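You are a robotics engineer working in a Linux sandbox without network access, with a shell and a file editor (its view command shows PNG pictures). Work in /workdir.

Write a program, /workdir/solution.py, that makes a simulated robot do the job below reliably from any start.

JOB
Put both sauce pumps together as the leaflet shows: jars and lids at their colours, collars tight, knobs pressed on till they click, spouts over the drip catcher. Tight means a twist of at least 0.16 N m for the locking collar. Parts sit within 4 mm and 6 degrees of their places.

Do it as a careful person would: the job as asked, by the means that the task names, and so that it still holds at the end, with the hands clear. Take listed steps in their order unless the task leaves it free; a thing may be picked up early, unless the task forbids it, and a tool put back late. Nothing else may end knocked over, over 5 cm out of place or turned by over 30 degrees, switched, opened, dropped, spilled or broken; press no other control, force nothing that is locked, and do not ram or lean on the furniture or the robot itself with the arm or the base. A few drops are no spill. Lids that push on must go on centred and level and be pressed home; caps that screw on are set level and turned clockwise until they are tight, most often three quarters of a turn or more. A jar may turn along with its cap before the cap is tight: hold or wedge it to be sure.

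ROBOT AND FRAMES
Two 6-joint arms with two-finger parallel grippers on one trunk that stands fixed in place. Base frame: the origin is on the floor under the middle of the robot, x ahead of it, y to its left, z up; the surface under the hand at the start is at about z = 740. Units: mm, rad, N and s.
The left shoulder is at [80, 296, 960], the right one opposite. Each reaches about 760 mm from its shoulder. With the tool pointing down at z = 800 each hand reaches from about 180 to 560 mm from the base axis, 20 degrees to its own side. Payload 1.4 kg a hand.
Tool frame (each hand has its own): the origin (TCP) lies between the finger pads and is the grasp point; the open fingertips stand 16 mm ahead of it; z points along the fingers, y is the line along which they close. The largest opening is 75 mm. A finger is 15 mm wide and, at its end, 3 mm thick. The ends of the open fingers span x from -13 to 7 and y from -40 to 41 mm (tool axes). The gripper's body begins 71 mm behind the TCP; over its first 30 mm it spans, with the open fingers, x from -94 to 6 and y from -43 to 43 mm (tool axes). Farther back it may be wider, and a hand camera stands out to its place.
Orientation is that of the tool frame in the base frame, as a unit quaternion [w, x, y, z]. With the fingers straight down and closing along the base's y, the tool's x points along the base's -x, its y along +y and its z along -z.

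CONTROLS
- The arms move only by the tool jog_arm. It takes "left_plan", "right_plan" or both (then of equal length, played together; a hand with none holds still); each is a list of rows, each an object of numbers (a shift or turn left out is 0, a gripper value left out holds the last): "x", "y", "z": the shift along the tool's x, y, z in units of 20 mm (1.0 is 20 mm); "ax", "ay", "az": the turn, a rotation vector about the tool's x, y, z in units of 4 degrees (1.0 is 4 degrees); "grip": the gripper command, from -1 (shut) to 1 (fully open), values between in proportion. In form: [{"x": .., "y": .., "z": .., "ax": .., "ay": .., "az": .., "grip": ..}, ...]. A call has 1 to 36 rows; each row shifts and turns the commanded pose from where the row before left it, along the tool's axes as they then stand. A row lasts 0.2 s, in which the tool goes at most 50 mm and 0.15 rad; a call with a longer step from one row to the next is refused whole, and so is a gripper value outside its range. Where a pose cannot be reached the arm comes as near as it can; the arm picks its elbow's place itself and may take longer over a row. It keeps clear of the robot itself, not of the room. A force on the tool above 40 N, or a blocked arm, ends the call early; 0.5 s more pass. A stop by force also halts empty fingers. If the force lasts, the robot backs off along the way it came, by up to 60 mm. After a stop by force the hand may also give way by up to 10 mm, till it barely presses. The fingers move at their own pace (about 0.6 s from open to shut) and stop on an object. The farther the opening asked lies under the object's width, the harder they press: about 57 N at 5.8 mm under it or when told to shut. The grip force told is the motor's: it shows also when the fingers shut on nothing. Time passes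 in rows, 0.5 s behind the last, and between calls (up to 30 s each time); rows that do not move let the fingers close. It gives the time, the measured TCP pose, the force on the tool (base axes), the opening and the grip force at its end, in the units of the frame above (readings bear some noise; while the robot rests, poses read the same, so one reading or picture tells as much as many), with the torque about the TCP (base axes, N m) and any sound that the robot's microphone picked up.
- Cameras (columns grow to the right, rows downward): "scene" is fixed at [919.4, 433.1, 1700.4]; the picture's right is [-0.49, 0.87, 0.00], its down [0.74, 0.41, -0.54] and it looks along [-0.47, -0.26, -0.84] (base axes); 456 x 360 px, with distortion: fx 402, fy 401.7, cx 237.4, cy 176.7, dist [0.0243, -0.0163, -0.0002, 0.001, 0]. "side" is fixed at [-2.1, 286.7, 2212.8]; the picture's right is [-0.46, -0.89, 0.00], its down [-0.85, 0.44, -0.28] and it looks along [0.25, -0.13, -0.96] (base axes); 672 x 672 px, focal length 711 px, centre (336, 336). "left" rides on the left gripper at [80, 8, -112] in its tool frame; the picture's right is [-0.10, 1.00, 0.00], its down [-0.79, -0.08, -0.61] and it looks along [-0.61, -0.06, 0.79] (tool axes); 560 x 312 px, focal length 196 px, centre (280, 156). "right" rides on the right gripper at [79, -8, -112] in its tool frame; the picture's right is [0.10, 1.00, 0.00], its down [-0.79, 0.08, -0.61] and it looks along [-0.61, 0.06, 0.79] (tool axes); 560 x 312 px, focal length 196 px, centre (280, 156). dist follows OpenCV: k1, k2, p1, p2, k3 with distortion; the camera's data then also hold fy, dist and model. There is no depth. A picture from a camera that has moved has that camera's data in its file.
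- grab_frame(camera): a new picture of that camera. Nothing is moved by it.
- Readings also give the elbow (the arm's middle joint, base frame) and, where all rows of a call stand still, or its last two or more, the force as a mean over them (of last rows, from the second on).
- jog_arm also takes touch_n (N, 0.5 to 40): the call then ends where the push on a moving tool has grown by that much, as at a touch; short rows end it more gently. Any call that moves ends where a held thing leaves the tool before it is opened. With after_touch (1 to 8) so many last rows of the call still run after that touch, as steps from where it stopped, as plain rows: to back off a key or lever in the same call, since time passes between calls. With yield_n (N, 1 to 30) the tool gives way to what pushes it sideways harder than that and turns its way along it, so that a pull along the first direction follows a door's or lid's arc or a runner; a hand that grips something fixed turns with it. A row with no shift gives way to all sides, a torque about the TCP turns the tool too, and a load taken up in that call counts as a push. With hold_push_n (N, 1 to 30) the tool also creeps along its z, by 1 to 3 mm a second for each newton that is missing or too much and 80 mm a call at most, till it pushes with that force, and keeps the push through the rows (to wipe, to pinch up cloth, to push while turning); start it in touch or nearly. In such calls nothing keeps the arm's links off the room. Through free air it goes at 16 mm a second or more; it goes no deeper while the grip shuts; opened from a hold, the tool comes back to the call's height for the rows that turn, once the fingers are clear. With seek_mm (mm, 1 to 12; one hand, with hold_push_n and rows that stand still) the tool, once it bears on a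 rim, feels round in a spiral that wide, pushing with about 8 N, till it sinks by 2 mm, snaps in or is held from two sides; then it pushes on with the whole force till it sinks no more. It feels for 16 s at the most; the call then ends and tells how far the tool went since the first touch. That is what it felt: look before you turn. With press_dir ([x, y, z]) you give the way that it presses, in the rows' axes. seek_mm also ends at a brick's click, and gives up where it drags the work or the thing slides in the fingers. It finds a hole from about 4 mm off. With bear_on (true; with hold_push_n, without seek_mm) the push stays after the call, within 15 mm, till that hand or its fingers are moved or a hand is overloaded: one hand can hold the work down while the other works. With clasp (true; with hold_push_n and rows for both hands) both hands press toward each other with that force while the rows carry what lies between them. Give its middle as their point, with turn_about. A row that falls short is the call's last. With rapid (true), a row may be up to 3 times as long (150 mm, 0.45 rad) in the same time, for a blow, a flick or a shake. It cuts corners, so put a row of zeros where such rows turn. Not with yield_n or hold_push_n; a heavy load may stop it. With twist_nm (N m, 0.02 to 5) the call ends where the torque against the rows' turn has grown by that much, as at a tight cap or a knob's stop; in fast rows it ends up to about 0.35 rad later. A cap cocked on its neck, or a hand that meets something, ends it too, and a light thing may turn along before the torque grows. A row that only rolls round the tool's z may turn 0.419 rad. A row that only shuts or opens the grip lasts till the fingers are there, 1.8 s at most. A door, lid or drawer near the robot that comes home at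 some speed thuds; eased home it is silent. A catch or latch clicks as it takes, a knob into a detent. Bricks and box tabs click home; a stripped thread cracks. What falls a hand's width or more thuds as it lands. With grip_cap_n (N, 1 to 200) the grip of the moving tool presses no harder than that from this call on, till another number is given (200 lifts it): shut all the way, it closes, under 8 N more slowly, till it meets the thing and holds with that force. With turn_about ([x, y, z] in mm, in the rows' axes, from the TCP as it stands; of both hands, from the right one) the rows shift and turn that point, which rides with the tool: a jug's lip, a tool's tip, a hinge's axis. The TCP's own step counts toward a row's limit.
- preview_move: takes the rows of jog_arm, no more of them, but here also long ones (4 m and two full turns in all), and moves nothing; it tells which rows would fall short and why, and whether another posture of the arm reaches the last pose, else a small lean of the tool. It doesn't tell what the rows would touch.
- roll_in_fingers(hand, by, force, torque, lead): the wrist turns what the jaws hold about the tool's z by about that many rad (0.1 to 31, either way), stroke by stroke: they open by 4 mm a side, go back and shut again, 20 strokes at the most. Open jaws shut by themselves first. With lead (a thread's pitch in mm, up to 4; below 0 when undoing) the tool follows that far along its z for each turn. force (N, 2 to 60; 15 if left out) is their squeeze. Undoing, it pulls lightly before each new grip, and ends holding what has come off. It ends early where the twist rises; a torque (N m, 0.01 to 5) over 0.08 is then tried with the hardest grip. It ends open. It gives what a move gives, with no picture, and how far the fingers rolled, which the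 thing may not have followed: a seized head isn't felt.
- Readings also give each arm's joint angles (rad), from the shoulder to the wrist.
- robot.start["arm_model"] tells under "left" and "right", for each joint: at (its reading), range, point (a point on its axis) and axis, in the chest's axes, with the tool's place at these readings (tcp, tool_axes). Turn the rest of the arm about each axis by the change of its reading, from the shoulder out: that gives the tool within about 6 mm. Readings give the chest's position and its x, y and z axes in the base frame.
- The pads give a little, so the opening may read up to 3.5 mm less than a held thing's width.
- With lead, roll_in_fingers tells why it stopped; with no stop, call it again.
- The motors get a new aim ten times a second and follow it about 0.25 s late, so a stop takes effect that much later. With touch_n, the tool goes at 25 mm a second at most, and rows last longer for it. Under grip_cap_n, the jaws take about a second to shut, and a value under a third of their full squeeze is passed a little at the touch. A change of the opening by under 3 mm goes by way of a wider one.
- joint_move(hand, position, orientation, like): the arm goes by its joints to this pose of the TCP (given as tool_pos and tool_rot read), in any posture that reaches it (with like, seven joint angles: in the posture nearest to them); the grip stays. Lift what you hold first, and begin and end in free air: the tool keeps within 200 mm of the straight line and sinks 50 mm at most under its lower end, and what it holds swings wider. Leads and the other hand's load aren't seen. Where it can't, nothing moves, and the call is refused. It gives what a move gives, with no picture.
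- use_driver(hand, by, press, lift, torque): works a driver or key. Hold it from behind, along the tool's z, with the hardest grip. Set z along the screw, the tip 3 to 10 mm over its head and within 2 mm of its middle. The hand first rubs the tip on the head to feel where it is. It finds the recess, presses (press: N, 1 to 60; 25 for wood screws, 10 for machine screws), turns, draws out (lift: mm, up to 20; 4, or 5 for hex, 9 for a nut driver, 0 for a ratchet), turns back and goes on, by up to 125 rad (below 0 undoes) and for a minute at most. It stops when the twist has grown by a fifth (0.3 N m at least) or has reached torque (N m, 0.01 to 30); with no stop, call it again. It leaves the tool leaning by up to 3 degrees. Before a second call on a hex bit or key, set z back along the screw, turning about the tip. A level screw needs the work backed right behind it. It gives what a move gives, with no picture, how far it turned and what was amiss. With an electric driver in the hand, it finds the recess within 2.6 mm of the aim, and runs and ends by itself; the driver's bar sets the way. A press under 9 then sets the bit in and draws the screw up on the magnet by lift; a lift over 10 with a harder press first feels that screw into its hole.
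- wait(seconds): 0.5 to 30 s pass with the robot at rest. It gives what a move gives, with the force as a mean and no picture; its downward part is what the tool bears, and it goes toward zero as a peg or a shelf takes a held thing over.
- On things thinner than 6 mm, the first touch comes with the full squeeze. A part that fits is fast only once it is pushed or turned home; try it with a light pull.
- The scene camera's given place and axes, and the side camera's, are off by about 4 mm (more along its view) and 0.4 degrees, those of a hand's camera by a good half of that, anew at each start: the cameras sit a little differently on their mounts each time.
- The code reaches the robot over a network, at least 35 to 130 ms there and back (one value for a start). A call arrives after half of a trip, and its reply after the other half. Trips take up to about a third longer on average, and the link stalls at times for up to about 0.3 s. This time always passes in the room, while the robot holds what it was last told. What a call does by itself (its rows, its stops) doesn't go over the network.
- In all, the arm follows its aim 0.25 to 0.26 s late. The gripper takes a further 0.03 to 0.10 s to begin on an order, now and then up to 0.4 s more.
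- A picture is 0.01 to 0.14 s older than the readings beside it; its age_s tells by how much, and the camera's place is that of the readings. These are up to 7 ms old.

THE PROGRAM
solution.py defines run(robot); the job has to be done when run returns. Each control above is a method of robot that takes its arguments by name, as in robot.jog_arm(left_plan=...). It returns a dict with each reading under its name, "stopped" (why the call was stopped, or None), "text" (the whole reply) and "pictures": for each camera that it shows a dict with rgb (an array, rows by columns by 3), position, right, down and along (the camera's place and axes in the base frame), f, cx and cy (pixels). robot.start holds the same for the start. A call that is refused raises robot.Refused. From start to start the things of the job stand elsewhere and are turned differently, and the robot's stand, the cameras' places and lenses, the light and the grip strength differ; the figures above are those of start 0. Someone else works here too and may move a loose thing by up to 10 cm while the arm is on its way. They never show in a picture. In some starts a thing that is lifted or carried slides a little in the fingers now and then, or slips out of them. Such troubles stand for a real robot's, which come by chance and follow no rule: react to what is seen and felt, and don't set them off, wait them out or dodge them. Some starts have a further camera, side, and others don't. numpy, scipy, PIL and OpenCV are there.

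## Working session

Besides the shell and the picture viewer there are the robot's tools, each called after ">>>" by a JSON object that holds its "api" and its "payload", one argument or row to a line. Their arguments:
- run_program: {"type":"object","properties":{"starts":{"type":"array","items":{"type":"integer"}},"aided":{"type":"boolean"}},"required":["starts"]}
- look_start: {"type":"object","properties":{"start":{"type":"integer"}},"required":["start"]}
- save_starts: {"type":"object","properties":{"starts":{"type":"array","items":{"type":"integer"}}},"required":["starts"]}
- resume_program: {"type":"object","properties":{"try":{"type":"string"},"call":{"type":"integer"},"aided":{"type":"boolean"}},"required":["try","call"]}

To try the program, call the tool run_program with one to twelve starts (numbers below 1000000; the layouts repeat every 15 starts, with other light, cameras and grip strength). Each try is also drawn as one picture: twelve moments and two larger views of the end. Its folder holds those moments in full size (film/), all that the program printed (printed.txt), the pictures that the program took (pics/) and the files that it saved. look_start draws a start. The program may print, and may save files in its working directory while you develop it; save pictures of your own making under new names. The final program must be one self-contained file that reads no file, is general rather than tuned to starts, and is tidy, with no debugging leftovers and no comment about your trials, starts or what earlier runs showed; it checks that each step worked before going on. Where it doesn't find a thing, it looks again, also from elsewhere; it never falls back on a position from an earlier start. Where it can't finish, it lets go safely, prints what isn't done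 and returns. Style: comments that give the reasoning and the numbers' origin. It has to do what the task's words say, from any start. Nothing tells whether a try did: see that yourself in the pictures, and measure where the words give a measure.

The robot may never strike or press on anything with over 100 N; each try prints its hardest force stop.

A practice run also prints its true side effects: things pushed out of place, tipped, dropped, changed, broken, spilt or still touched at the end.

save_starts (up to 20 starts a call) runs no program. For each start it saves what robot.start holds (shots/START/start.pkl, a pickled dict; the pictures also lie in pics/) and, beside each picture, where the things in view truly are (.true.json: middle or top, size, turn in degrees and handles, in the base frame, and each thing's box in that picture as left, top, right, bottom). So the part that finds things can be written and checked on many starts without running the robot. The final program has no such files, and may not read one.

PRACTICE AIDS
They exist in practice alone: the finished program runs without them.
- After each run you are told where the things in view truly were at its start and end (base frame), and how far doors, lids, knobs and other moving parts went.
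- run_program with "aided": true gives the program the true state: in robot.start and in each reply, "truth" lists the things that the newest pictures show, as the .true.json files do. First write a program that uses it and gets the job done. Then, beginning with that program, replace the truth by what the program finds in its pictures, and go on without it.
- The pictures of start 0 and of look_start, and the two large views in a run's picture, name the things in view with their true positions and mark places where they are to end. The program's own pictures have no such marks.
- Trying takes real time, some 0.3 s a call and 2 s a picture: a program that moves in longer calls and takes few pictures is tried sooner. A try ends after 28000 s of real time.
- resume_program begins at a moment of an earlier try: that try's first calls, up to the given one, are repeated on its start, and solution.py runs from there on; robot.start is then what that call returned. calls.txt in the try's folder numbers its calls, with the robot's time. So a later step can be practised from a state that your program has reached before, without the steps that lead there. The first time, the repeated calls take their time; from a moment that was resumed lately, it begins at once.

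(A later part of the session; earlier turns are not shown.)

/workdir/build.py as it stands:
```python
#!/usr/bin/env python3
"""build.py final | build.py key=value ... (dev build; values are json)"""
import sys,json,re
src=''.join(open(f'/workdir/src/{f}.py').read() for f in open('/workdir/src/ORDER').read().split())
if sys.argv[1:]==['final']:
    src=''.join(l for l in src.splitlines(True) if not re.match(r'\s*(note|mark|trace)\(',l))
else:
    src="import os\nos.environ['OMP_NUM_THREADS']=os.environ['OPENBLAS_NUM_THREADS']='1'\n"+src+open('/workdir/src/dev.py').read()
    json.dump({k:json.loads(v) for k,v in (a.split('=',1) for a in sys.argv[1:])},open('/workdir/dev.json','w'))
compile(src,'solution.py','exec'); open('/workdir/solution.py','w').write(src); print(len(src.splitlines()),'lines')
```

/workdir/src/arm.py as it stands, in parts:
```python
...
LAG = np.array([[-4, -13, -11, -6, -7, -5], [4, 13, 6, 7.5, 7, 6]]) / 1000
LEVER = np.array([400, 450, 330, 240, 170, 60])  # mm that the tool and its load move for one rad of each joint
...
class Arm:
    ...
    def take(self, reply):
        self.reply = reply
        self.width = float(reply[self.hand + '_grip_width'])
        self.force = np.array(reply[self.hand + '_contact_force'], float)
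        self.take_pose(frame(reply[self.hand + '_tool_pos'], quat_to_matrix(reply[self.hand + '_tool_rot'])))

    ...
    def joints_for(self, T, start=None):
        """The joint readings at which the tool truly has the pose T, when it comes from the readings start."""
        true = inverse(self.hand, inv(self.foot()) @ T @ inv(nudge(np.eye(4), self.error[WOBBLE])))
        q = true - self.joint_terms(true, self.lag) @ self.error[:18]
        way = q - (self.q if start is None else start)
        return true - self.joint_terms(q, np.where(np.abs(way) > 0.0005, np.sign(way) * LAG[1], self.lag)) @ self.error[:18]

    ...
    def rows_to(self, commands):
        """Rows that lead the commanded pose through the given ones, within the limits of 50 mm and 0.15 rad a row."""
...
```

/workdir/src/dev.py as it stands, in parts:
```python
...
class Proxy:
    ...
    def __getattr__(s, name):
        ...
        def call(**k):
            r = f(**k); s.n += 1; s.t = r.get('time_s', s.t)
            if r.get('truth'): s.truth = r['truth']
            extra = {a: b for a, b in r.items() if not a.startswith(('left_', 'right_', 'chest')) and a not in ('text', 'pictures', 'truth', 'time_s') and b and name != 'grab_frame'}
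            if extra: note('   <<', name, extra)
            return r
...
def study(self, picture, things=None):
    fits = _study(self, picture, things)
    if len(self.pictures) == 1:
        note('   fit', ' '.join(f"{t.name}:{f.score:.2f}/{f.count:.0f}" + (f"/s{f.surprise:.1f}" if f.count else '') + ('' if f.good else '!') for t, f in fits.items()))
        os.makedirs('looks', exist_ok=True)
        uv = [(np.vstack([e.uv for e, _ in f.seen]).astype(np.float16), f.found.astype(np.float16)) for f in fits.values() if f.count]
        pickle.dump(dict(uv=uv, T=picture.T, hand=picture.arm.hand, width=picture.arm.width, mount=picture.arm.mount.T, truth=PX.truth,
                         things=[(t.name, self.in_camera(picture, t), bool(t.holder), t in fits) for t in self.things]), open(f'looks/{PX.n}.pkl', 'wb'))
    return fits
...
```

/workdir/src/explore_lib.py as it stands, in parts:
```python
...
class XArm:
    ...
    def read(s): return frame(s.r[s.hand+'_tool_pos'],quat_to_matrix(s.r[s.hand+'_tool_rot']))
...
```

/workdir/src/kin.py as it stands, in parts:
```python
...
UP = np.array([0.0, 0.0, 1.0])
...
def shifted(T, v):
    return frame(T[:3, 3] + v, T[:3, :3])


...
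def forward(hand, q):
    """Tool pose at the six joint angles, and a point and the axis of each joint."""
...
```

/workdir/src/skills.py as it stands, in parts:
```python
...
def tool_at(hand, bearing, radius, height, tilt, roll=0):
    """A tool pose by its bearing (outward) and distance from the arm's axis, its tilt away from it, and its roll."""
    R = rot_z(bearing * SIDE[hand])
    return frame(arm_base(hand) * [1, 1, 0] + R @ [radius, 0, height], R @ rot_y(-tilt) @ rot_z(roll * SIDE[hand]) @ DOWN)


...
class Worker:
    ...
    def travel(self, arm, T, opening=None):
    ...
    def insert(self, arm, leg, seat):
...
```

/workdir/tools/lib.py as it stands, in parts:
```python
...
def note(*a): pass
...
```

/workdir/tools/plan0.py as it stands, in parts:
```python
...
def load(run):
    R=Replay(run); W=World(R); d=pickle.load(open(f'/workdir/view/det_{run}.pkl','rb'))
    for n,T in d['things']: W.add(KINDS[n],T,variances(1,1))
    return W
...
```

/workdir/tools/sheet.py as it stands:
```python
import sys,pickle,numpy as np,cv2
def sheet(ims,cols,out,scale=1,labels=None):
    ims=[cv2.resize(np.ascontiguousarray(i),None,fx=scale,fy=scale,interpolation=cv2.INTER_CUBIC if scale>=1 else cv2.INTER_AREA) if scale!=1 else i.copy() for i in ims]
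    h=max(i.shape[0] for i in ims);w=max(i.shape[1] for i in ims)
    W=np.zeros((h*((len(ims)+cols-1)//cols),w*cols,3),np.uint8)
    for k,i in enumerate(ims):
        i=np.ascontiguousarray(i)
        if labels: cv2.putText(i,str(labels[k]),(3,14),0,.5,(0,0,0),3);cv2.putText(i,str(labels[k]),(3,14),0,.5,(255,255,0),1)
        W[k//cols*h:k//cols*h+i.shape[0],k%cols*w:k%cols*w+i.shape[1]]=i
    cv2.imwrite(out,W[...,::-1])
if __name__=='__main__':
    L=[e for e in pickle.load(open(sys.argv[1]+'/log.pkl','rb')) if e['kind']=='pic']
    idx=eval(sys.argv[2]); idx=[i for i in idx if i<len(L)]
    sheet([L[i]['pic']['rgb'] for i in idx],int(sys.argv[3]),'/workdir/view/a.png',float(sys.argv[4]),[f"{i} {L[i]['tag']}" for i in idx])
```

>>> {"api": "run_program", "payload": {
  "starts": [6],
  "aided": true
}}

```text
start 6: the program ran to its end; ended at 333 s after 225 calls; force stops 0; side effects: none; picture: runs/008_start6/film.png
truly, at the start (base frame, mm): pump stand middle [402.0, 169.0, 766.0], turned -90.0 degrees; drip catcher middle [261.0, 534.0, 757.0], turned -95.0 degrees; red sauce jar middle [358.0, 491.0, 790.0], turned -95.0 degrees; pump body middle [486.0, 604.0, 800.0], turned -23.0 degrees; red jar lid middle [291.0, 371.0, 764.0], turned -95.0 degrees; valve ball middle [491.0, -247.0, 755.0], turned -66.0 degrees; pump spring middle [451.0, -105.0, 770.0], turned 59.0 degrees; pump plunger middle [500.0, -5.0, 792.0], turned -90.0 degrees; pump spout middle [561.0, -181.0, 752.0], turned -167.0 degrees; yellow sauce jar middle [365.0, 583.0, 790.0], turned -95.0 degrees; pump body middle [497.0, 485.0, 800.0], turned 167.0 degrees; yellow jar lid middle [434.0, 360.0, 764.0], turned -95.0 degrees; valve ball middle [426.0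, -11.0, 755.0], turned -84.0 degrees; pump spring middle [212.0, -165.0, 762.0], turned -80.0 degrees; pump plunger middle [500.0, -75.0, 792.0], turned -90.0 degrees; pump spout middle [406.0, -314.0, 748.0], turned -55.0 degrees
truly, at the end (base frame, mm): pump stand middle [327.0, 135.0, 766.0], turned -89.0 degrees; drip catcher middle [267.0, 133.0, 756.0], turned -89.0 degrees; red sauce jar middle [357.0, 186.0, 790.0], turned 91.0 degrees; pump body middle [358.0, 185.0, 804.0], turned -89.0 degrees; red jar lid middle [358.0, 184.0, 837.0], turned -89.0 degrees; valve ball middle [491.0, -247.0, 755.0], turned -66.0 degrees; pump spring middle [451.0, -105.0, 770.0], turned 59.0 degrees; pump plunger middle [500.0, -5.0, 792.0], turned -90.0 degrees; pump spout middle [561.0, -181.0, 752.0], turned -167.0 degrees; yellow sauce jar middle [359.0, 87.0, 790.0], turned 91.0 degrees; pump body middle [359.0, 87.0, 804.0], turned -89.0 degrees; yellow jar lid middle [359.0, 88.0, 837.0], turned -89.0 degrees; valve ball middle [426.0, -11.0, 755.0], turned -84.0 degrees; pump spring middle [212.0, -165.0, 762.0], turned -80.0 degrees; pump plunger middle [500.0, -75.0, 792.0], turned -90.0 degrees; pump spout middle [406.0, -314.0, 748.0], turned -55.0 degrees
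```

```bash
cd /workdir; cut -c1-170 runs/008_start6/log.txt | head -150
```

```text
   2    5    << jog_arm {"left joints allow a turn about the tool's z of": [2.094, -2.094]}
   4    8    << jog_arm {"right joints allow a turn about the tool's z of": [2.094, -2.094]}
   5   10    << jog_arm {"left joints allow a turn about the tool's z of": [2.094, -2.094]}
   7   12    << jog_arm {"left joints allow a turn about the tool's z of": [2.269, -1.92]}
   9   14    << jog_arm {"left joints allow a turn about the tool's z of": [1.92, -2.269]}
  11   16    << jog_arm {"left joints allow a turn about the tool's z of": [2.269, -1.92]}
  13   17    << jog_arm {"left joints allow a turn about the tool's z of": [1.745, -2.443]}
  15   19    << jog_arm {"left joints allow a turn about the tool's z of": [2.094, -2.094]}
  17   22    << jog_arm {"left joints allow a turn about the tool's z of": [1.222, -2.967]}
  19   26    << jog_arm {"left joints allow a turn about the tool's z of": [2.094, -2.094]}
  21   29    << jog_arm {"right joints allow a turn about the tool's z of": [2.094, -2.094]}
  23   30    << jog_arm {"right joints allow a turn about the tool's z of": [1.745, -2.443]}
  25   31    << jog_arm {"right joints allow a turn about the tool's z of": [2.094, -2.094]}
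  27   33    << jog_arm {"right joints allow a turn about the tool's z of": [2.269, -1.92]}
  29   35    << jog_arm {"right joints allow a turn about the tool's z of": [2.094, -2.094]}
  31   37    << jog_arm {"right joints allow a turn about the tool's z of": [1.047, -3.142]}
  33   41    << jog_arm {"right joints allow a turn about the tool's z of": [2.618, -1.571]}
  35   45    << jog_arm {"right joints allow a turn about the tool's z of": [2.094, -2.094]}
  36   45 MARK 0 cpu 30
  37   74    << jog_arm {"left joints allow a turn about the tool's z of": [2.443, -1.745]}
  38   74    fit small mat:0.63/330/s1.9 stand:0.63/462/s0.8
  39   76    << jog_arm {"left joints allow a turn about the tool's z of": [2.443, -1.745]}
  39   76 at [-0.2 -0.9  0.8]
  40   76    fit small mat:0.62/178/s0.9 stand:0.63/460/s1.7
  40   76 seen [-0.2 -0.4  0.9]
  40   76 settled [-0.2 -0.4  0.9]
  41   77    << jog_arm {"left joints allow a turn about the tool's z of": [2.443, -1.745]}
  42   81    << jog_arm {"left joints allow a turn about the tool's z of": [2.793, -1.396]}
  42   81 drawn [21.2 -1.5  0.8] [ 8.6  1.2 -5.9]
  43   82    << jog_arm {"left joints allow a turn about the tool's z of": [2.793, -1.396]}
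  44   83    << jog_arm {"left joints allow a turn about the tool's z of": [2.793, -1.396]}
  45   84    << jog_arm {"left joints allow a turn about the tool's z of": [2.793, -1.396]}
  46   84    fit small mat:0.60/261/s1.2 stand:0.68/458/s1.3
  46   84 stand [ 0.4 24.1  1.3][ 0.4 -0.1  1.5]
  46   84 MARK 0 cpu 31
  46   84 LEG catcher left True 1.60 2.00
  47   89    << jog_arm {"left joints allow a turn about the tool's z of": [2.618, -1.571]}
  48   89    fit lid mat:0.76/39/s0.5 catcher:0.69/300/s1.9
  49   91    << jog_arm {"left joints allow a turn about the tool's z of": [2.618, -1.571]}
  49   91 at [ 0.3 -1.1  0.1]
  50   91    fit lid mat:0.69/40/s0.9 catcher:0.68/244/s3.0
  50   91 seen [ 0.  -2.  -0.6]
  51   93    << jog_arm {"left joints allow a turn about the tool's z of": [2.618, -1.571]}
  52   94    << jog_arm {"left joints allow a turn about the tool's z of": [2.618, -1.571]}
  52   94 settled [0.2 0.1 0.7]
  53   95    << jog_arm {"left joints allow a turn about the tool's z of": [2.618, -1.571]}
  53   95 width 1.90 2.00
  54   96    << jog_arm {"left joints allow a turn about the tool's z of": [2.618, -1.571]}
  55   96    fit lid mat:0.62/28/s1.2 catcher:0.64/227/s1.7
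  55   96 in hand [ 0.5 -0.4 -1.7][-0.1 -1.   0.1]
  56  101    << jog_arm {"left joints allow a turn about the tool's z of": [3.665, 0.0]}
  57  101    fit lid mat:0.44/66/s0.8 stand:0.65/466/s2.3 catcher:0.74/228/s2.5
  58  103    << jog_arm {"left joints allow a turn about the tool's z of": [3.84, 0.0]}
  58  103 over [-3.   1.4 -1.2]
  59  103    fit lid mat:0.49/70/s0.9 stand:0.60/475/s2.0 catcher:0.68/227/s1.8
  59  103 seen [-5.2 -0.  -1.5]
  60  104    << jog_arm {"left joints allow a turn about the tool's z of": [3.84, 0.0]}
  61  105    << jog_arm {"left joints allow a turn about the tool's z of": [3.84, 0.0]}
  62  106    << jog_arm {"left joints allow a turn about the tool's z of": [3.665, 0.0]}
  63  108    << jog_arm {"left joints allow a turn about the tool's z of": [3.665, 0.0]}
  63  108 settled [-3.3 -0.1 -0.2]
  64  109    << jog_arm {"left joints allow a turn about the tool's z of": [3.491, 0.0]}
  64  109 entered [-0.8 -0.1 10.6] [-2.7  5.2 22.7]
  65  113    << jog_arm {'stopped': 'stopped in row 3 (left hand): it sank and bears again, or is held from two sides; the commanded pose is now the measured one', "left 
  65  113 time_s: 113.0
left_tool_pos: [242.3, 170.2, 778.0]
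left_tool_rot: [0.06, 0.718, -0.691, 0.065]
left_contact_force: [-1.7, 0.8, 2.4]
left_mean force: [-0.19, 1.0, 10.27]
left_torque: [0.22, 0.02, 0.01]
left_grip_width: 1.9
left_grip_force: 59.4
left_joint angles: [0.309, 0.115, 0.0, 2.714, 0.248, 1.4
  65  113 sought [ 0.  -0.1  7.7] [-1.7  0.8  2.4]
  66  114    << jog_arm {"left joints allow a turn about the tool's z of": [3.665, 0.0]}
  66  114 down [ 0.8 -2.7  3.3] [-0.9  5.2  7.6]
  67  114    fit small mat:0.00/0! stand:0.66/444/s1.6 catcher:0.71/232/s2.7
  67  114 seen [-0.3 -4.3  0.8]
  68  116    << jog_arm {"left joints allow a turn about the tool's z of": [3.665, 0.0]}
  69  117    << jog_arm {"left joints allow a turn about the tool's z of": [4.189, 0.0]}
  70  117    fit lid mat:0.73/79/s0.9 stand:0.69/477/s1.7 catcher:0.59/320/s1.1
  70  117 sits 0.59 [1.4 0.4 0.1][ 1.  -0.9 -0.2]
  70  117 MARK 1 cpu 33
  70  117 LEG red jar left False 1.50 53.40
  72  123    << jog_arm {"left joints allow a turn about the tool's z of": [1.396, -2.793]}
  73  123    fit lid mat:0.56/85/s2.2 red jar:0.59/383/s1.0
  74  125    << jog_arm {"left joints allow a turn about the tool's z of": [1.396, -2.793]}
  74  125 at [-0.5  0.8 -0. ]
  75  125    fit lid mat:0.42/67/s1.7 red jar:0.54/320/s3.3
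  75  125 seen [-1.1  0.4 -0.1]
  75  125 settled [-1.1  0.4 -0.1]
  76  127    << jog_arm {"left joints allow a turn about the tool's z of": [1.396, -2.793]}
  76  127 width 53.60 53.40
  77  128    << jog_arm {"left joints allow a turn about the tool's z of": [1.396, -2.793]}
  78  128    fit lid mat:0.50/68/s1.2 red jar:0.50/253/s0.7
  78  128 in hand [ 1.6 -0.   1.8][-0.1  0.1 -0.1]
  79  132    << jog_arm {"left joints allow a turn about the tool's z of": [0.698, -3.316]}
  80  132    fit lid mat:0.00/0! red jar:0.49/254/s0.5
  81  134    << jog_arm {"left joints allow a turn about the tool's z of": [0.698, -3.316]}
  82  135    << jog_arm {"left joints allow a turn about the tool's z of": [0.698, -3.316]}
  82  135 down [-1.7 -0.1  0.3]
  83  136    << jog_arm {"left joints allow a turn about the tool's z of": [0.698, -3.316]}
  84  138    << jog_arm {"left joints allow a turn about the tool's z of": [0.698, -3.316]}
  85  138    fit lid mat:0.00/0! red jar:0.58/381/s1.6
  85  138 LEG red jar left True 0.00 53.40
  86  144    << jog_arm {"left joints allow a turn about the tool's z of": [3.84, -0.175]}
  87  144    fit lid mat:0.62/155/s1.3 red jar:0.55/382/s1.1
  88  146    << jog_arm {"left joints allow a turn about the tool's z of": [3.84, -0.175]}
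  88  146 at [0.3 1.7 0.5]
  89  146    fit lid mat:0.57/103/s0.5 red jar:0.49/334/s1.0
  89  146 seen [-0.6 -0.1 -0. ]
  89  146 settled [-0.6 -0.1 -0. ]
  90  147    << jog_arm {"left joints allow a turn about the tool's z of": [3.84, -0.175]}
  90  147 width 53.60 53.40
  91  149    << jog_arm {"left joints allow a turn about the tool's z of": [3.84, -0.175]}
  92  149    fit lid mat:0.51/118/s0.3 red jar:0.48/267/s1.5
  92  149 in hand [-0.1  0.1  0.4][-0.1  0.1 -0.7]
  93  153    << jog_arm {"left joints allow a turn about the tool's z of": [2.618, -1.571]}
  94  153    fit lid mat:0.67/194/s0.9 stand:0.64/462/s2.2 red jar:0.51/269/s0.4
  95  154    << jog_arm {"left joints allow a turn about the tool's z of": [2.618, -1.745]}
  95  154 over [ 0.4 -0.7 -1.4]
  96  154    fit lid mat:0.66/192/s0.8 stand:0.64/463/s0.4 red jar:0.52/268/s0.5
  96  154 seen [-0.1 -0.7 -1. ]
  96  154 settled [-0.1 -0.7  0. ]
  97  156    << jog_arm {"left joints allow a turn about the tool's z of": [2.618, -1.745]}
  97  156 entered [-0.1 -0.2 -1.3] [-0.2 -0.1 -0.5]
  98  158    << jog_arm {"left joints allow a turn about the tool's z of": [2.618, -1.745]}
  98  158 down [-0.2 -0.4 -0.2] [-0.4 -1.1  4.2]
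  99  158    fit lid mat:0.52/153/s1.0 stand:0.62/466/s1.4 red jar:0.46/240/s0.2
  99  158 seen [-0.2  0.8 -0.5]
 100  160    << jog_arm {"left joints allow a turn about the tool's z of": [2.618, -1.571]}
 101  162    << jog_arm {"left joints allow a turn about the tool's z of": [2.618, -1.745]}
 102  162    fit lid mat:0.66/188/s1.9 stand:0.64/461/s1.3 red jar:0.56/357/s0.9
 102  162 sits 0.56 [ 0.3 -1.1 -0.7][-0.5 -0.3  0.2]
 102  162 MARK 2 cpu 36
 102  162 LEG yellow jar left False 1.50 53.40
 103  166    << jog_arm {"left joints allow a turn about the tool's z of": [1.222, -2.793]}
 104  166    fit lid mat:0.53/145/s1.6 yellow jar:0.63/383/s1.1
 105  168    << jog_arm {"left joints allow a turn about the tool's z of": [1.222, -2.967]}
 105  168 at [-0.9  1.4  1.8]
 106  168    fit lid mat:0.46/92/s2.1 yellow jar:0.57/341/s0.8
 106  168 seen [-1.9  1.5  2.2]
 107  170    << jog_arm {"left joints allow a turn about the tool's z of": [1.222, -2.793]}
 108  171    << jog_arm {"left joints allow a turn about the tool's z of": [1.222, -2.793]}
 109  172    << jog_arm {"left joints allow a turn about the tool's z of": [1.222, -2.793]}
 109  172 settled [-0.3 -0.5  1.1]
 110  173    << jog_arm {"left joints allow a turn about the tool's z of": [1.222, -2.793]}
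 110  173 width 53.60 53.40
 111  175    << jog_arm {"left joints allow a turn about the tool's z of": [1.222, -2.793]}
 112  175    fit lid mat:0.50/119/s0.5 yellow jar:0.57/281/s1.3
```

```bash
cd /workdir; sed -i "s/and b and name != 'grab_frame'}/and b and name != 'grab_frame' and not ('allow a turn' in a and b[0] - b[1] > 3.9)}/" src/dev.py
cat > tools/looks.py <<'E'
"""looks.py run "[calls]" cols scale [x0,y0,x1,y1] [raw]"""
import sys,glob,pickle,cv2,numpy as np
sys.path.insert(0,'/workdir/tools')
from sheet import sheet
run=glob.glob(f'/workdir/runs/{sys.argv[1]}*')[0]; s=float(sys.argv[4]); box=eval(sys.argv[5]) if len(sys.argv)>5 else (0,0,560,312); ims=[]; lab=[]
for n in eval(sys.argv[2]):
    f=[f for f in glob.glob(f'{run}/pics/{n:03d}_*.png') if 'left' in f or 'right' in f]
    if not f: continue
    im=cv2.imread(f[0])[box[1]:box[3],box[0]:box[2],::-1]; im=(255*(im/255.)**.75).astype(np.uint8)
    im=cv2.resize(np.ascontiguousarray(im),None,fx=s,fy=s,interpolation=cv2.INTER_CUBIC)
    try:
        if len(sys.argv)<7:
          for uv,fo in pickle.load(open(f'{run}/looks/{n}.pkl','rb'))['uv']:
            for (u,v),w in zip(uv.astype(float),fo): cv2.circle(im,(int((u-box[0]+.5)*s*4-2),int((v-box[1]+.5)*s*4-2)),2 if s<3 else 3,(0,0,255) if w>.3 else (255,0,255),-1,cv2.LINE_AA,2)
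    except FileNotFoundError: pass
    ims.append(im); lab.append(n)
sheet(ims,int(sys.argv[3]),'/workdir/view/a.png',1,lab)
E
python3 tools/looks.py 008 "[57,59,67,70]" 2 1.5; grep -v "<<\|fit" runs/008_start6/log.txt | cut -c1-150 | sed -n '62,200p' | awk '{$2="";printf "%s |", $0} /MARK/{print ""}' | sed 's/  */ /g'
```

```text
123 seen [-2.2 -0.8 0. ] |125 settled [ 0.6 0.2 -0.7] |126 width 53.60 53.40 |128 in hand [3.2 0.2 0.8][0.2 0.1 0.1] |131 over [-0.2 -0.5 -1.3] |132 seen [-0. -0.2 -1.3] |132 settled [-0. -0.2 -0.3] |133 entered [-0.7 0.1 -2.5] [-0.9 0.7 0.9] |134 down [-0.2 0.5 -1.3] [0. 0.5 4.1] |135 seen [-0.1 0.3 -0.9] |138 sits 0.61 [-0.1 -0.4 -0.2][-0.1 -0.3 -0.2] |138 MARK 3 cpu 39 |
138 LEG body left True 0.70 29.60 |141 at [0.7 2.2 1.6] |142 seen [0.8 2.6 1.4] |144 settled [-0.7 1.2 0.3] |145 width 29.30 29.60 |147 in hand [-0. 0. -0.2][ 0.1 -0. 0.3] |150 over [-1.9 1. -1.8] |151 seen [-0.1 1.8 -2.4] |155 settled [ 0.7 0.4 -1.7] |156 entered [-1.5 0.3 -2.2] [ 0.4 -0.8 -0.6] |157 down [ 0.5 -0.7 0.7] [-0.7 0.1 4.9] |158 seen [-0. -0.6 0.9] |161 sits 0.72 [0.2 0.1 0.9][-0.6 0.1 -0.2] |161 MARK 4 cpu 40 |
161 LEG body left True 0.30 29.60 |164 at [-0.2 0.3 -1.1] |165 seen [ 0.9 0.4 -1.2] |168 settled [ 0. -0.7 -0.2] |169 width 29.30 29.60 |171 in hand [-0.1 0. -0.1][-0.2 0.1 -0.2] |174 over [ 1.2 1.2 -1.2] |175 seen [-0.2 -0.3 -0.8] |175 settled [-0.2 -0.3 0.2] |176 entered [ 0.5 0.6 -2.8] [-0.4 -0.8 0.2] |177 down [-0.6 -0.3 1.3] [ 0.4 -0.6 5.8] |178 seen [-1.7 -0.7 1.5] |181 sits 0.69 [-0.1 -1.1 1. ][0.1 0.7 0.1] |181 MARK 5 cpu 42 |
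181 LEG red lid left True 1.00 56 |184 at [-0.6 -0.5 -0.9] |185 seen [-0.4 -0.3 -1.1] |185 settled [-0.4 -0.3 -1.1] |186 width 54.70 56 |188 in hand [0.3 0.1 1.4][ 0.1 -0.2 0. ] |191 over [ 2. -0.2 -0.5] |192 seen [ 2. -0.1 -0.4] |196 settled [-0. 1.1 -0.7] |197 entered [ 0.5 -1.3 -1.3] [0. 0.6 1.8] |198 down [ 0.2 -1.1 -0.3] [0.7 0.1 3.2] |199 seen [ 0.4 -0.9 -0.2] |202 sits 0.72 [ 1.7 0.4 -1.4][0.5 0.3 0.5] |202 MARK 6 cpu 43 |
202 LEG yellow lid left True 1.00 56 |205 at [ 0. 1.9 -0.3] |206 seen [ 0.1 2.4 -0.3] |207 settled [ 0.5 0.3 -0.8] |208 width 55.10 56 |210 in hand [-0.8 0.1 1.1][ 0.2 -0.4 -0.4] |213 over [ 1.7 -0.8 -0.4] |214 seen [ 1.5 -0.5 -0.5] |218 settled [ 1.1 -1.8 1. ] |219 entered [ 2.6 -2.8 9. ] [ 0.2 -0.2 7. ] |220 time_s: 328.2 |left_tool_pos: 79.1, 870.0] |left_tool_rot: -0.024, 0.999, 0.002] |left_contact_force: 0.1, 9.0] |left_mean [0.05, -0.04, 9.23] |left_torque: -0.15, -0.06] |left_grip_width: |left_grip_force: |left_joint [0.586, 0.522, 0.0, 1.595, 0.963, |220 sought [ 2.9 -2.3 8.2] [-0.5 0.1 9. ] |221 down [ 2.6 -2.2 18.9] [-2.3 0.8 19.5] |222 seen [ 2.9 -2.2 20.3] |225 sits 0.74 [-0. -0. 0.][0. 0. 0.] |225 MARK 7 cpu 45 |
225 END cpu 45 MB 338 |Traceback (most recent call last):
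  File "/workdir/tools/looks.py", line 17, in <module>
    sheet(ims,int(sys.argv[3]),'/workdir/view/a.png',1,lab)
    ~~~~~^^^^^^^^^^^^^^^^^^^^^^^^^^^^^^^^^^^^^^^^^^^^^^^^^^
  File "/workdir/tools/sheet.py", line 4, in sheet
    h=max(i.shape[0] for i in ims);w=max(i.shape[1] for i in ims)
ValueError: max() iterable argument is empty
```

View /workdir/view/a.png

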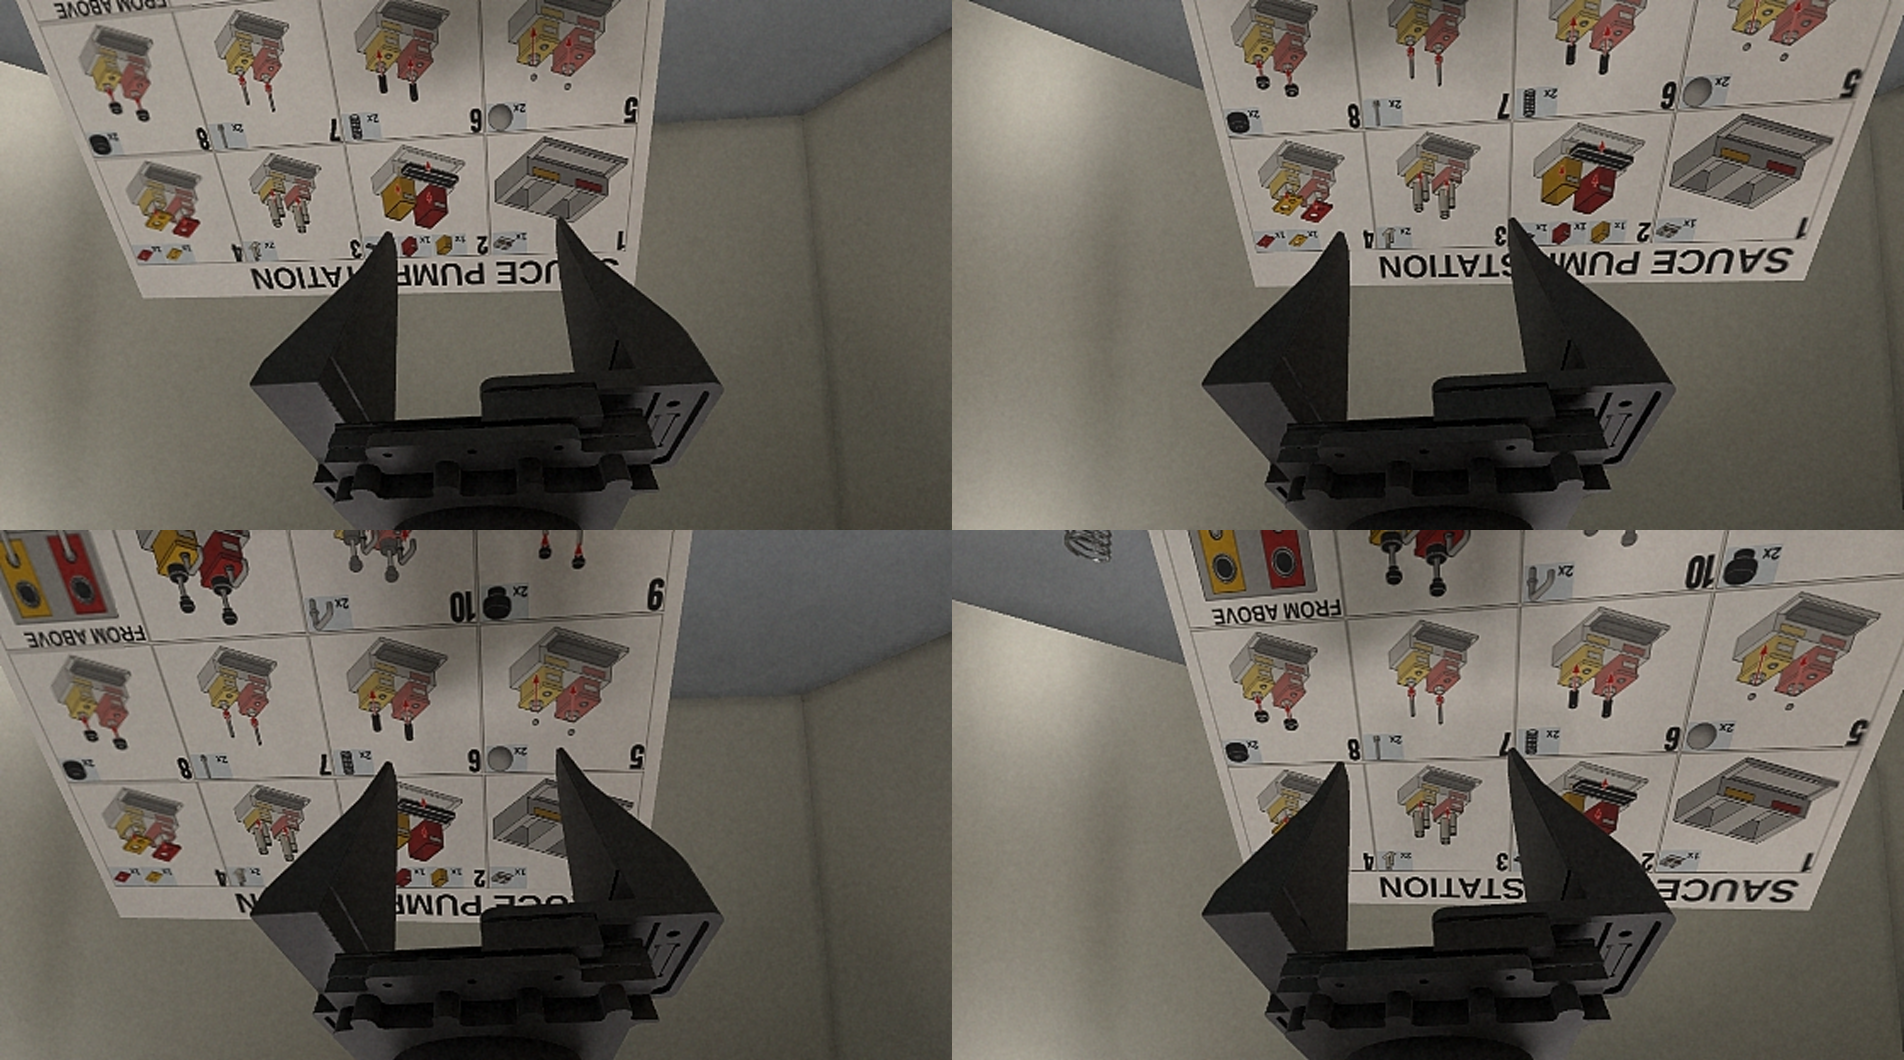

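```bash
cd /workdir; ls runs/008_start6/pics | grep png | tr '\n' ' '; echo; tail -3 runs/008_start6/calls.txt; du -sh runs; df -h /workdir | tail -1; grep "<<" runs/008_start6/log.txt | grep stopped | cut -c1-260
```

```text
000_left.png 000_right.png 000_scene.png 000_side.png 008_left.png 010_left.png 012_left.png 015_left.png 017_left.png 019_left.png 022_left.png 024_left.png 027_right.png 029_right.png 031_right.png 033_right.png 036_right.png 038_right.png 041_right.png 043_right.png 046_left.png 048_left.png 055_left.png 058_left.png 060_left.png 066_left.png 069_left.png 071_left.png 081_left.png 084_left.png 088_left.png 090_left.png 093_left.png 096_left.png 101_left.png 104_left.png 106_left.png 109_left.png 112_left.png 114_left.png 117_left.png 121_left.png 123_left.png 125_left.png 132_left.png 134_left.png 140_left.png 142_left.png 145_left.png 150_left.png 153_left.png 155_left.png 158_left.png 161_left.png 164_left.png 166_left.png 171_left.png 173_left.png 176_left.png 183_left.png 187_left.png 189_left.png 191_left.png 197_left.png 200_left.png 202_left.png 205_left.png 208_left.png 211_left.png 213_left.png 216_left.png 218_left.png 220_left.png 228_left.png 231_left.png 233_left.png 235_left.png 239_left.png 242_left.png 244_left.png 253_left.png 256_left.png 
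223 331.3 s jog_arm
224 332.9 s jog_arm
225 332.9 s grab_frame
568M	runs
/dev/vda        252G  2.1G   80G   3% /
  65  113    << jog_arm {'stopped': 'stopped in row 3 (left hand): it sank and bears again, or is held from two sides; the commanded pose is now the measured one', "left joints allow a turn about the tool's z of": [3.491, 0.0], 'the left tool went since the fi
```

```bash
cd /workdir; grep -A0 "^  65 .*<<\|^ 220 .*<<\|^ 219\|^ 221" runs/008_start6/log.txt | cut -c1-700; sed -n '218,222p' runs/008_start6/calls.txt
python3 - <<'E'
s=open('/workdir/src/dev.py').read()
s=s.replace("dict(uv=uv,","dict(rgb=picture.rgb, uv=uv,")
open('/workdir/src/dev.py','w').write(s)
s=open('/workdir/tools/looks.py').read()
a=s.index("    f=[f for"); b=s.index("; im=(255")
s=s[:a]+'''    try: D=pickle.load(open(f'{run}/looks/{n}.pkl','rb'))
    except FileNotFoundError: continue
    if 'rgb' not in D:
        G=[int(l.split()[0]) for l in open(f'{run}/calls.txt') if 'grab' in l]; D['rgb']=cv2.imread(sorted(glob.glob(f'{run}/pics/*.png'))[4+G.index(n)])[...,::-1]
    im=D['rgb'][box[1]:box[3],box[0]:box[2]]'''+s[b:]
open('/workdir/tools/looks.py','w').write(s)
E
python3 tools/looks.py 008 "[59,67,151,214,222,225]" 2 1.5
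```

```text
  65  113    << jog_arm {'stopped': 'stopped in row 3 (left hand): it sank and bears again, or is held from two sides; the commanded pose is now the measured one', "left joints allow a turn about the tool's z of": [3.491, 0.0], 'the left tool went since the first touch': [0.1, 0.9, -5.7], 'stopped in row 3 (left hand)': 'it sank and bears again, or is held from two sides; the commanded pose is now the measured one'}
--
 219  311    << jog_arm {"left joints allow a turn about the tool's z of": [2.793, -1.396]}
 219  311 entered [ 2.6 -2.8  9. ] [ 0.2 -0.2  7. ]
 220  328    << jog_arm {"left joints allow a turn about the tool's z of": [2.793, -1.396], 'the left tool went since the first touch': [-0.5, -0.1, -0.5]}
--
 221  330    << jog_arm {"left joints allow a turn about the tool's z of": [2.793, -1.396]}
 221  330 down [ 2.6 -2.2 18.9] [-2.3  0.8 19.5]
218 309.6 s jog_arm
219 311.4 s jog_arm
220 328.2 s jog_arm
221 329.8 s jog_arm
222 329.8 s grab_frame
```

View /workdir/view/a.png

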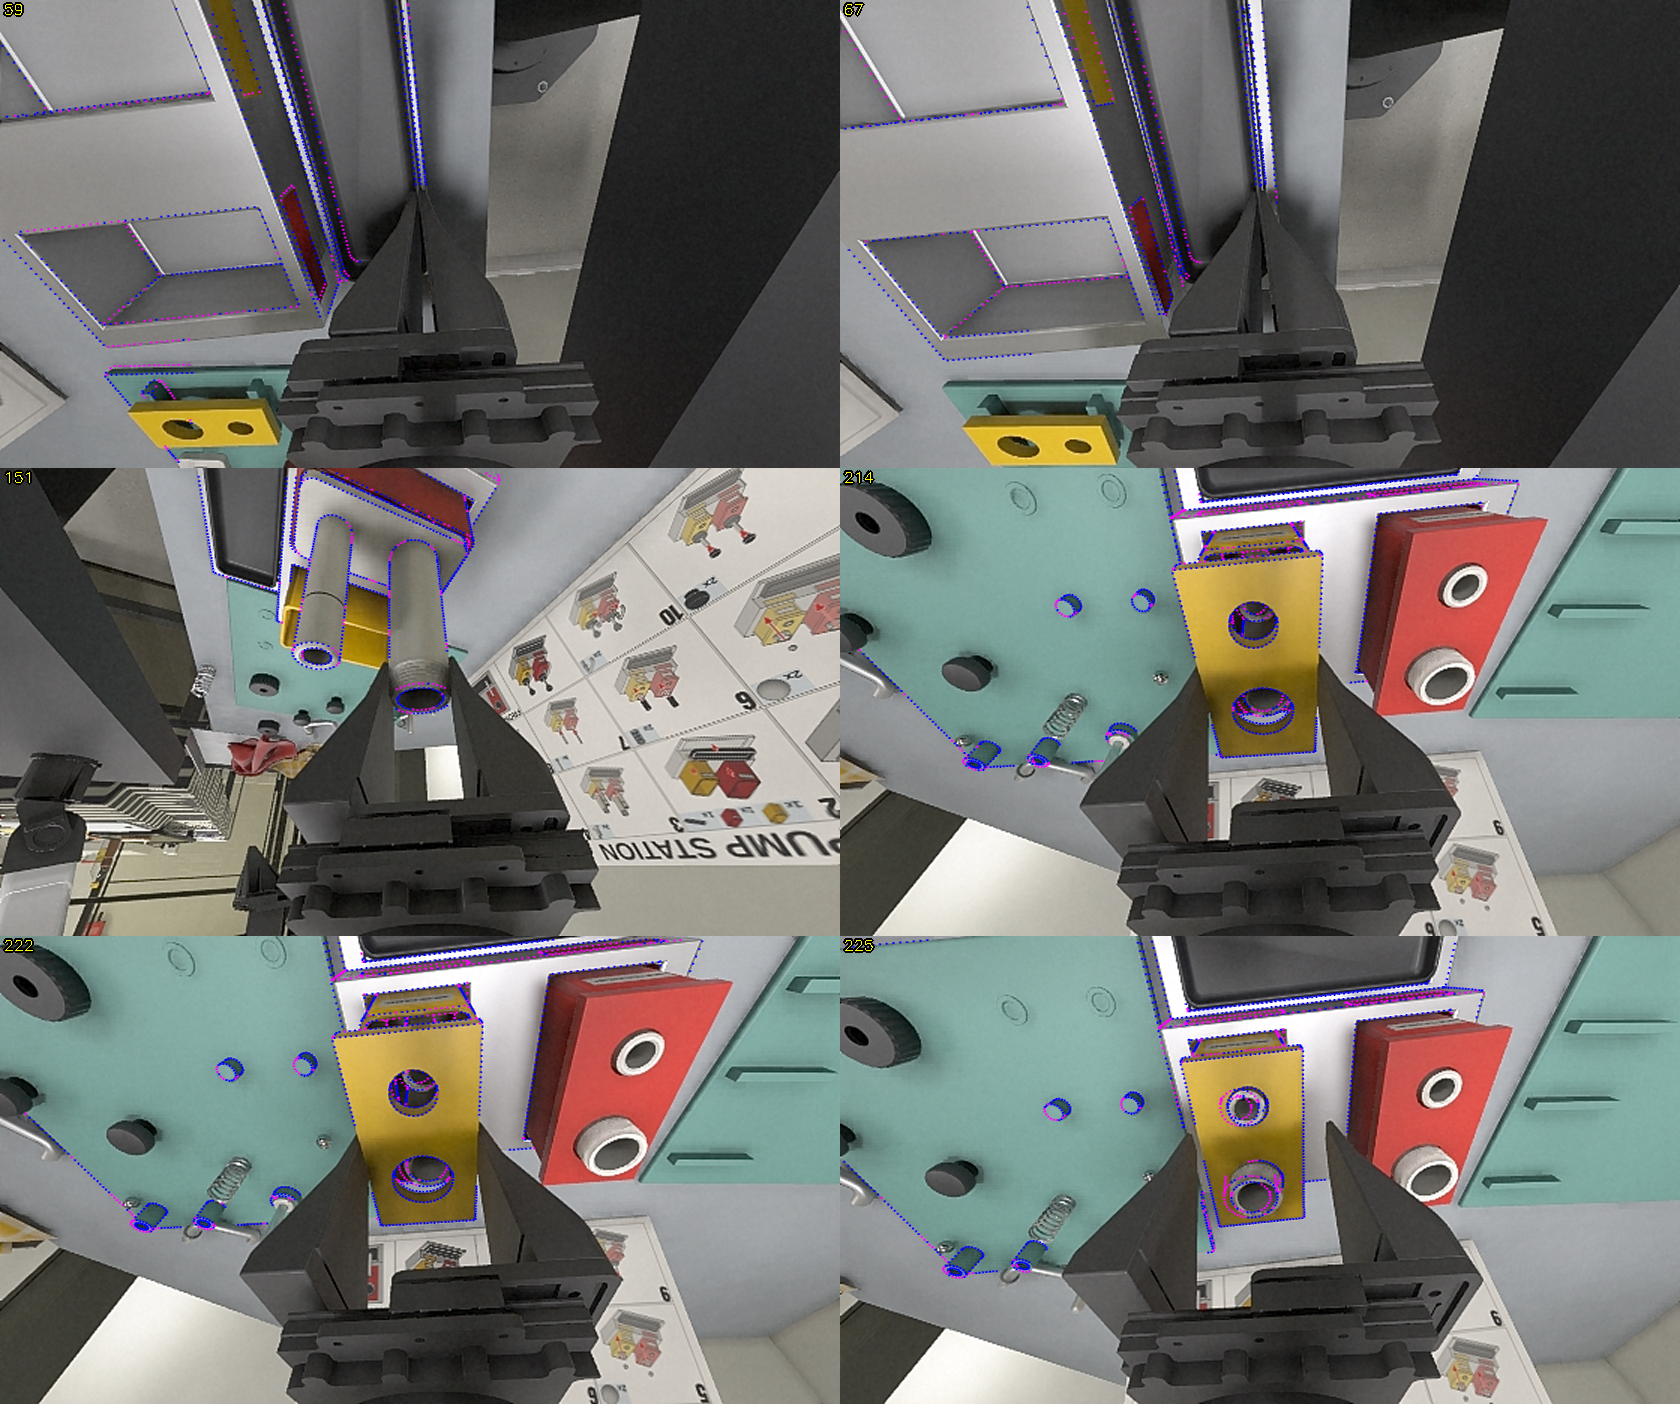

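```bash
cd /workdir; mkdir -p exp; cat > exp/servo.py <<'E'
W=job.world; rnd=np.random.default_rng(0)
def trial(arm,T,n,runup):
    q=arm.joints_for(T); down=arm.joints_for(shifted(T,-UP*20))-q
    s=np.where(np.abs(down)*LEVER>1,np.sign(down),1.)
    lag=np.where(s>0,LAG[1],LAG[0]); against=np.where(s>0,LAG[0],LAG[1])
    start=q-s*np.maximum(np.abs(down)*.2,runup/LEVER)
    out=[]
    for k in range(4):
        cmds=[start+against]*2+[start+lag]+[start+lag+(q-start)*(i+1)/n for i in range(n)]
        arm.run(arm.rows_to([forward(arm.hand,c)[0] for c in cmds])+[{'x':0.}]*1)
        e=arm.q-q; m=arm.read[:3,3]-forward(arm.hand,q)[0][:3,3]
        out.append(f'{e*LEVER}{np.hypot(*m[:2]):.1f}'); used=lag; lag=lag-e*(1 if k==0 else .7)
    arm.take(PX.wait(seconds=1)); m1=arm.read[:3,3]-forward(arm.hand,q)[0][:3,3]
    arm.run(arm.rows_to([forward(arm.hand,q+used+down*.4*(i+1)/3)[0] for i in range(3)])+[{'x':0.}])
    m2=arm.read[:3,3]-forward(arm.hand,q+.4*down)[0][:3,3]
    note('T',n,runup,s.astype(int),(lag*1000).round(),'\n    ',' '.join(out),'\n     wait',m1-m,'desc',m2-m1)
for hand,views in (('left',[(-30,350,930,0,0),(-25,420,940,8,60),(-10,450,930,40,0)]),('right',[(-45,500,950,35,0),(-30,400,930,0,-40)])):
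    arm=W.arms[hand]
    for v in views:
        job.travel(arm,tool_at(hand,*v))
        for n,runup in((1,2.5),(3,2.5),(2,6)): trial(arm,shifted(tool_at(hand,*v),rnd.normal(0,5,3)),n,runup)
E
./build.py resume='["008_start6",225]' script='"/workdir/exp/servo.py"'
```

```text
2145 lines
```

>>> {"api": "resume_program", "payload": {
  "try": "008_start6",
  "call": 225,
  "aided": true
}}

```text
start 6: the program ran to its end; ended at 503 s after 97 calls; force stops 0; side effects: none; picture: runs/009_start6/film.png
truly, at the start (base frame, mm): pump stand middle [402.0, 169.0, 766.0], turned -90.0 degrees; drip catcher middle [261.0, 534.0, 757.0], turned -95.0 degrees; red sauce jar middle [358.0, 491.0, 790.0], turned -95.0 degrees; pump body middle [486.0, 604.0, 800.0], turned -23.0 degrees; red jar lid middle [291.0, 371.0, 764.0], turned -95.0 degrees; valve ball middle [491.0, -247.0, 755.0], turned -66.0 degrees; pump spring middle [451.0, -105.0, 770.0], turned 59.0 degrees; pump plunger middle [500.0, -5.0, 792.0], turned -90.0 degrees; pump spout middle [561.0, -181.0, 752.0], turned -167.0 degrees; yellow sauce jar middle [365.0, 583.0, 790.0], turned -95.0 degrees; pump body middle [497.0, 485.0, 800.0], turned 167.0 degrees; yellow jar lid middle [434.0, 360.0, 764.0], turned -95.0 degrees; valve ball middle [426.0, -11.0, 755.0], turned -84.0 degrees; pump spring middle [212.0, -165.0, 762.0], turned -80.0 degrees; pump plunger middle [500.0, -75.0, 792.0], turned -90.0 degrees; pump spout middle [406.0, -314.0, 748.0], turned -55.0 degrees
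truly, at the end (base frame, mm): pump stand middle [327.0, 135.0, 766.0], turned -89.0 degrees; drip catcher middle [267.0, 133.0, 756.0], turned -89.0 degrees; red sauce jar middle [357.0, 186.0, 790.0], turned 91.0 degrees; pump body middle [358.0, 185.0, 804.0], turned -89.0 degrees; red jar lid middle [358.0, 184.0, 837.0], turned -89.0 degrees; valve ball middle [491.0, -247.0, 755.0], turned -66.0 degrees; pump spring middle [451.0, -105.0, 770.0], turned 59.0 degrees; pump plunger middle [500.0, -5.0, 792.0], turned -90.0 degrees; pump spout middle [561.0, -181.0, 752.0], turned -167.0 degrees; yellow sauce jar middle [359.0, 87.0, 790.0], turned 91.0 degrees; pump body middle [359.0, 87.0, 804.0], turned -89.0 degrees; yellow jar lid middle [359.0, 88.0, 837.0], turned -89.0 degrees; valve ball middle [426.0, -11.0, 755.0], turned -84.0 degrees; pump spring middle [212.0, -165.0, 762.0], turned -80.0 degrees; pump plunger middle [500.0, -75.0, 792.0], turned -90.0 degrees; pump spout middle [406.0, -314.0, 748.0], turned -55.0 degrees
```

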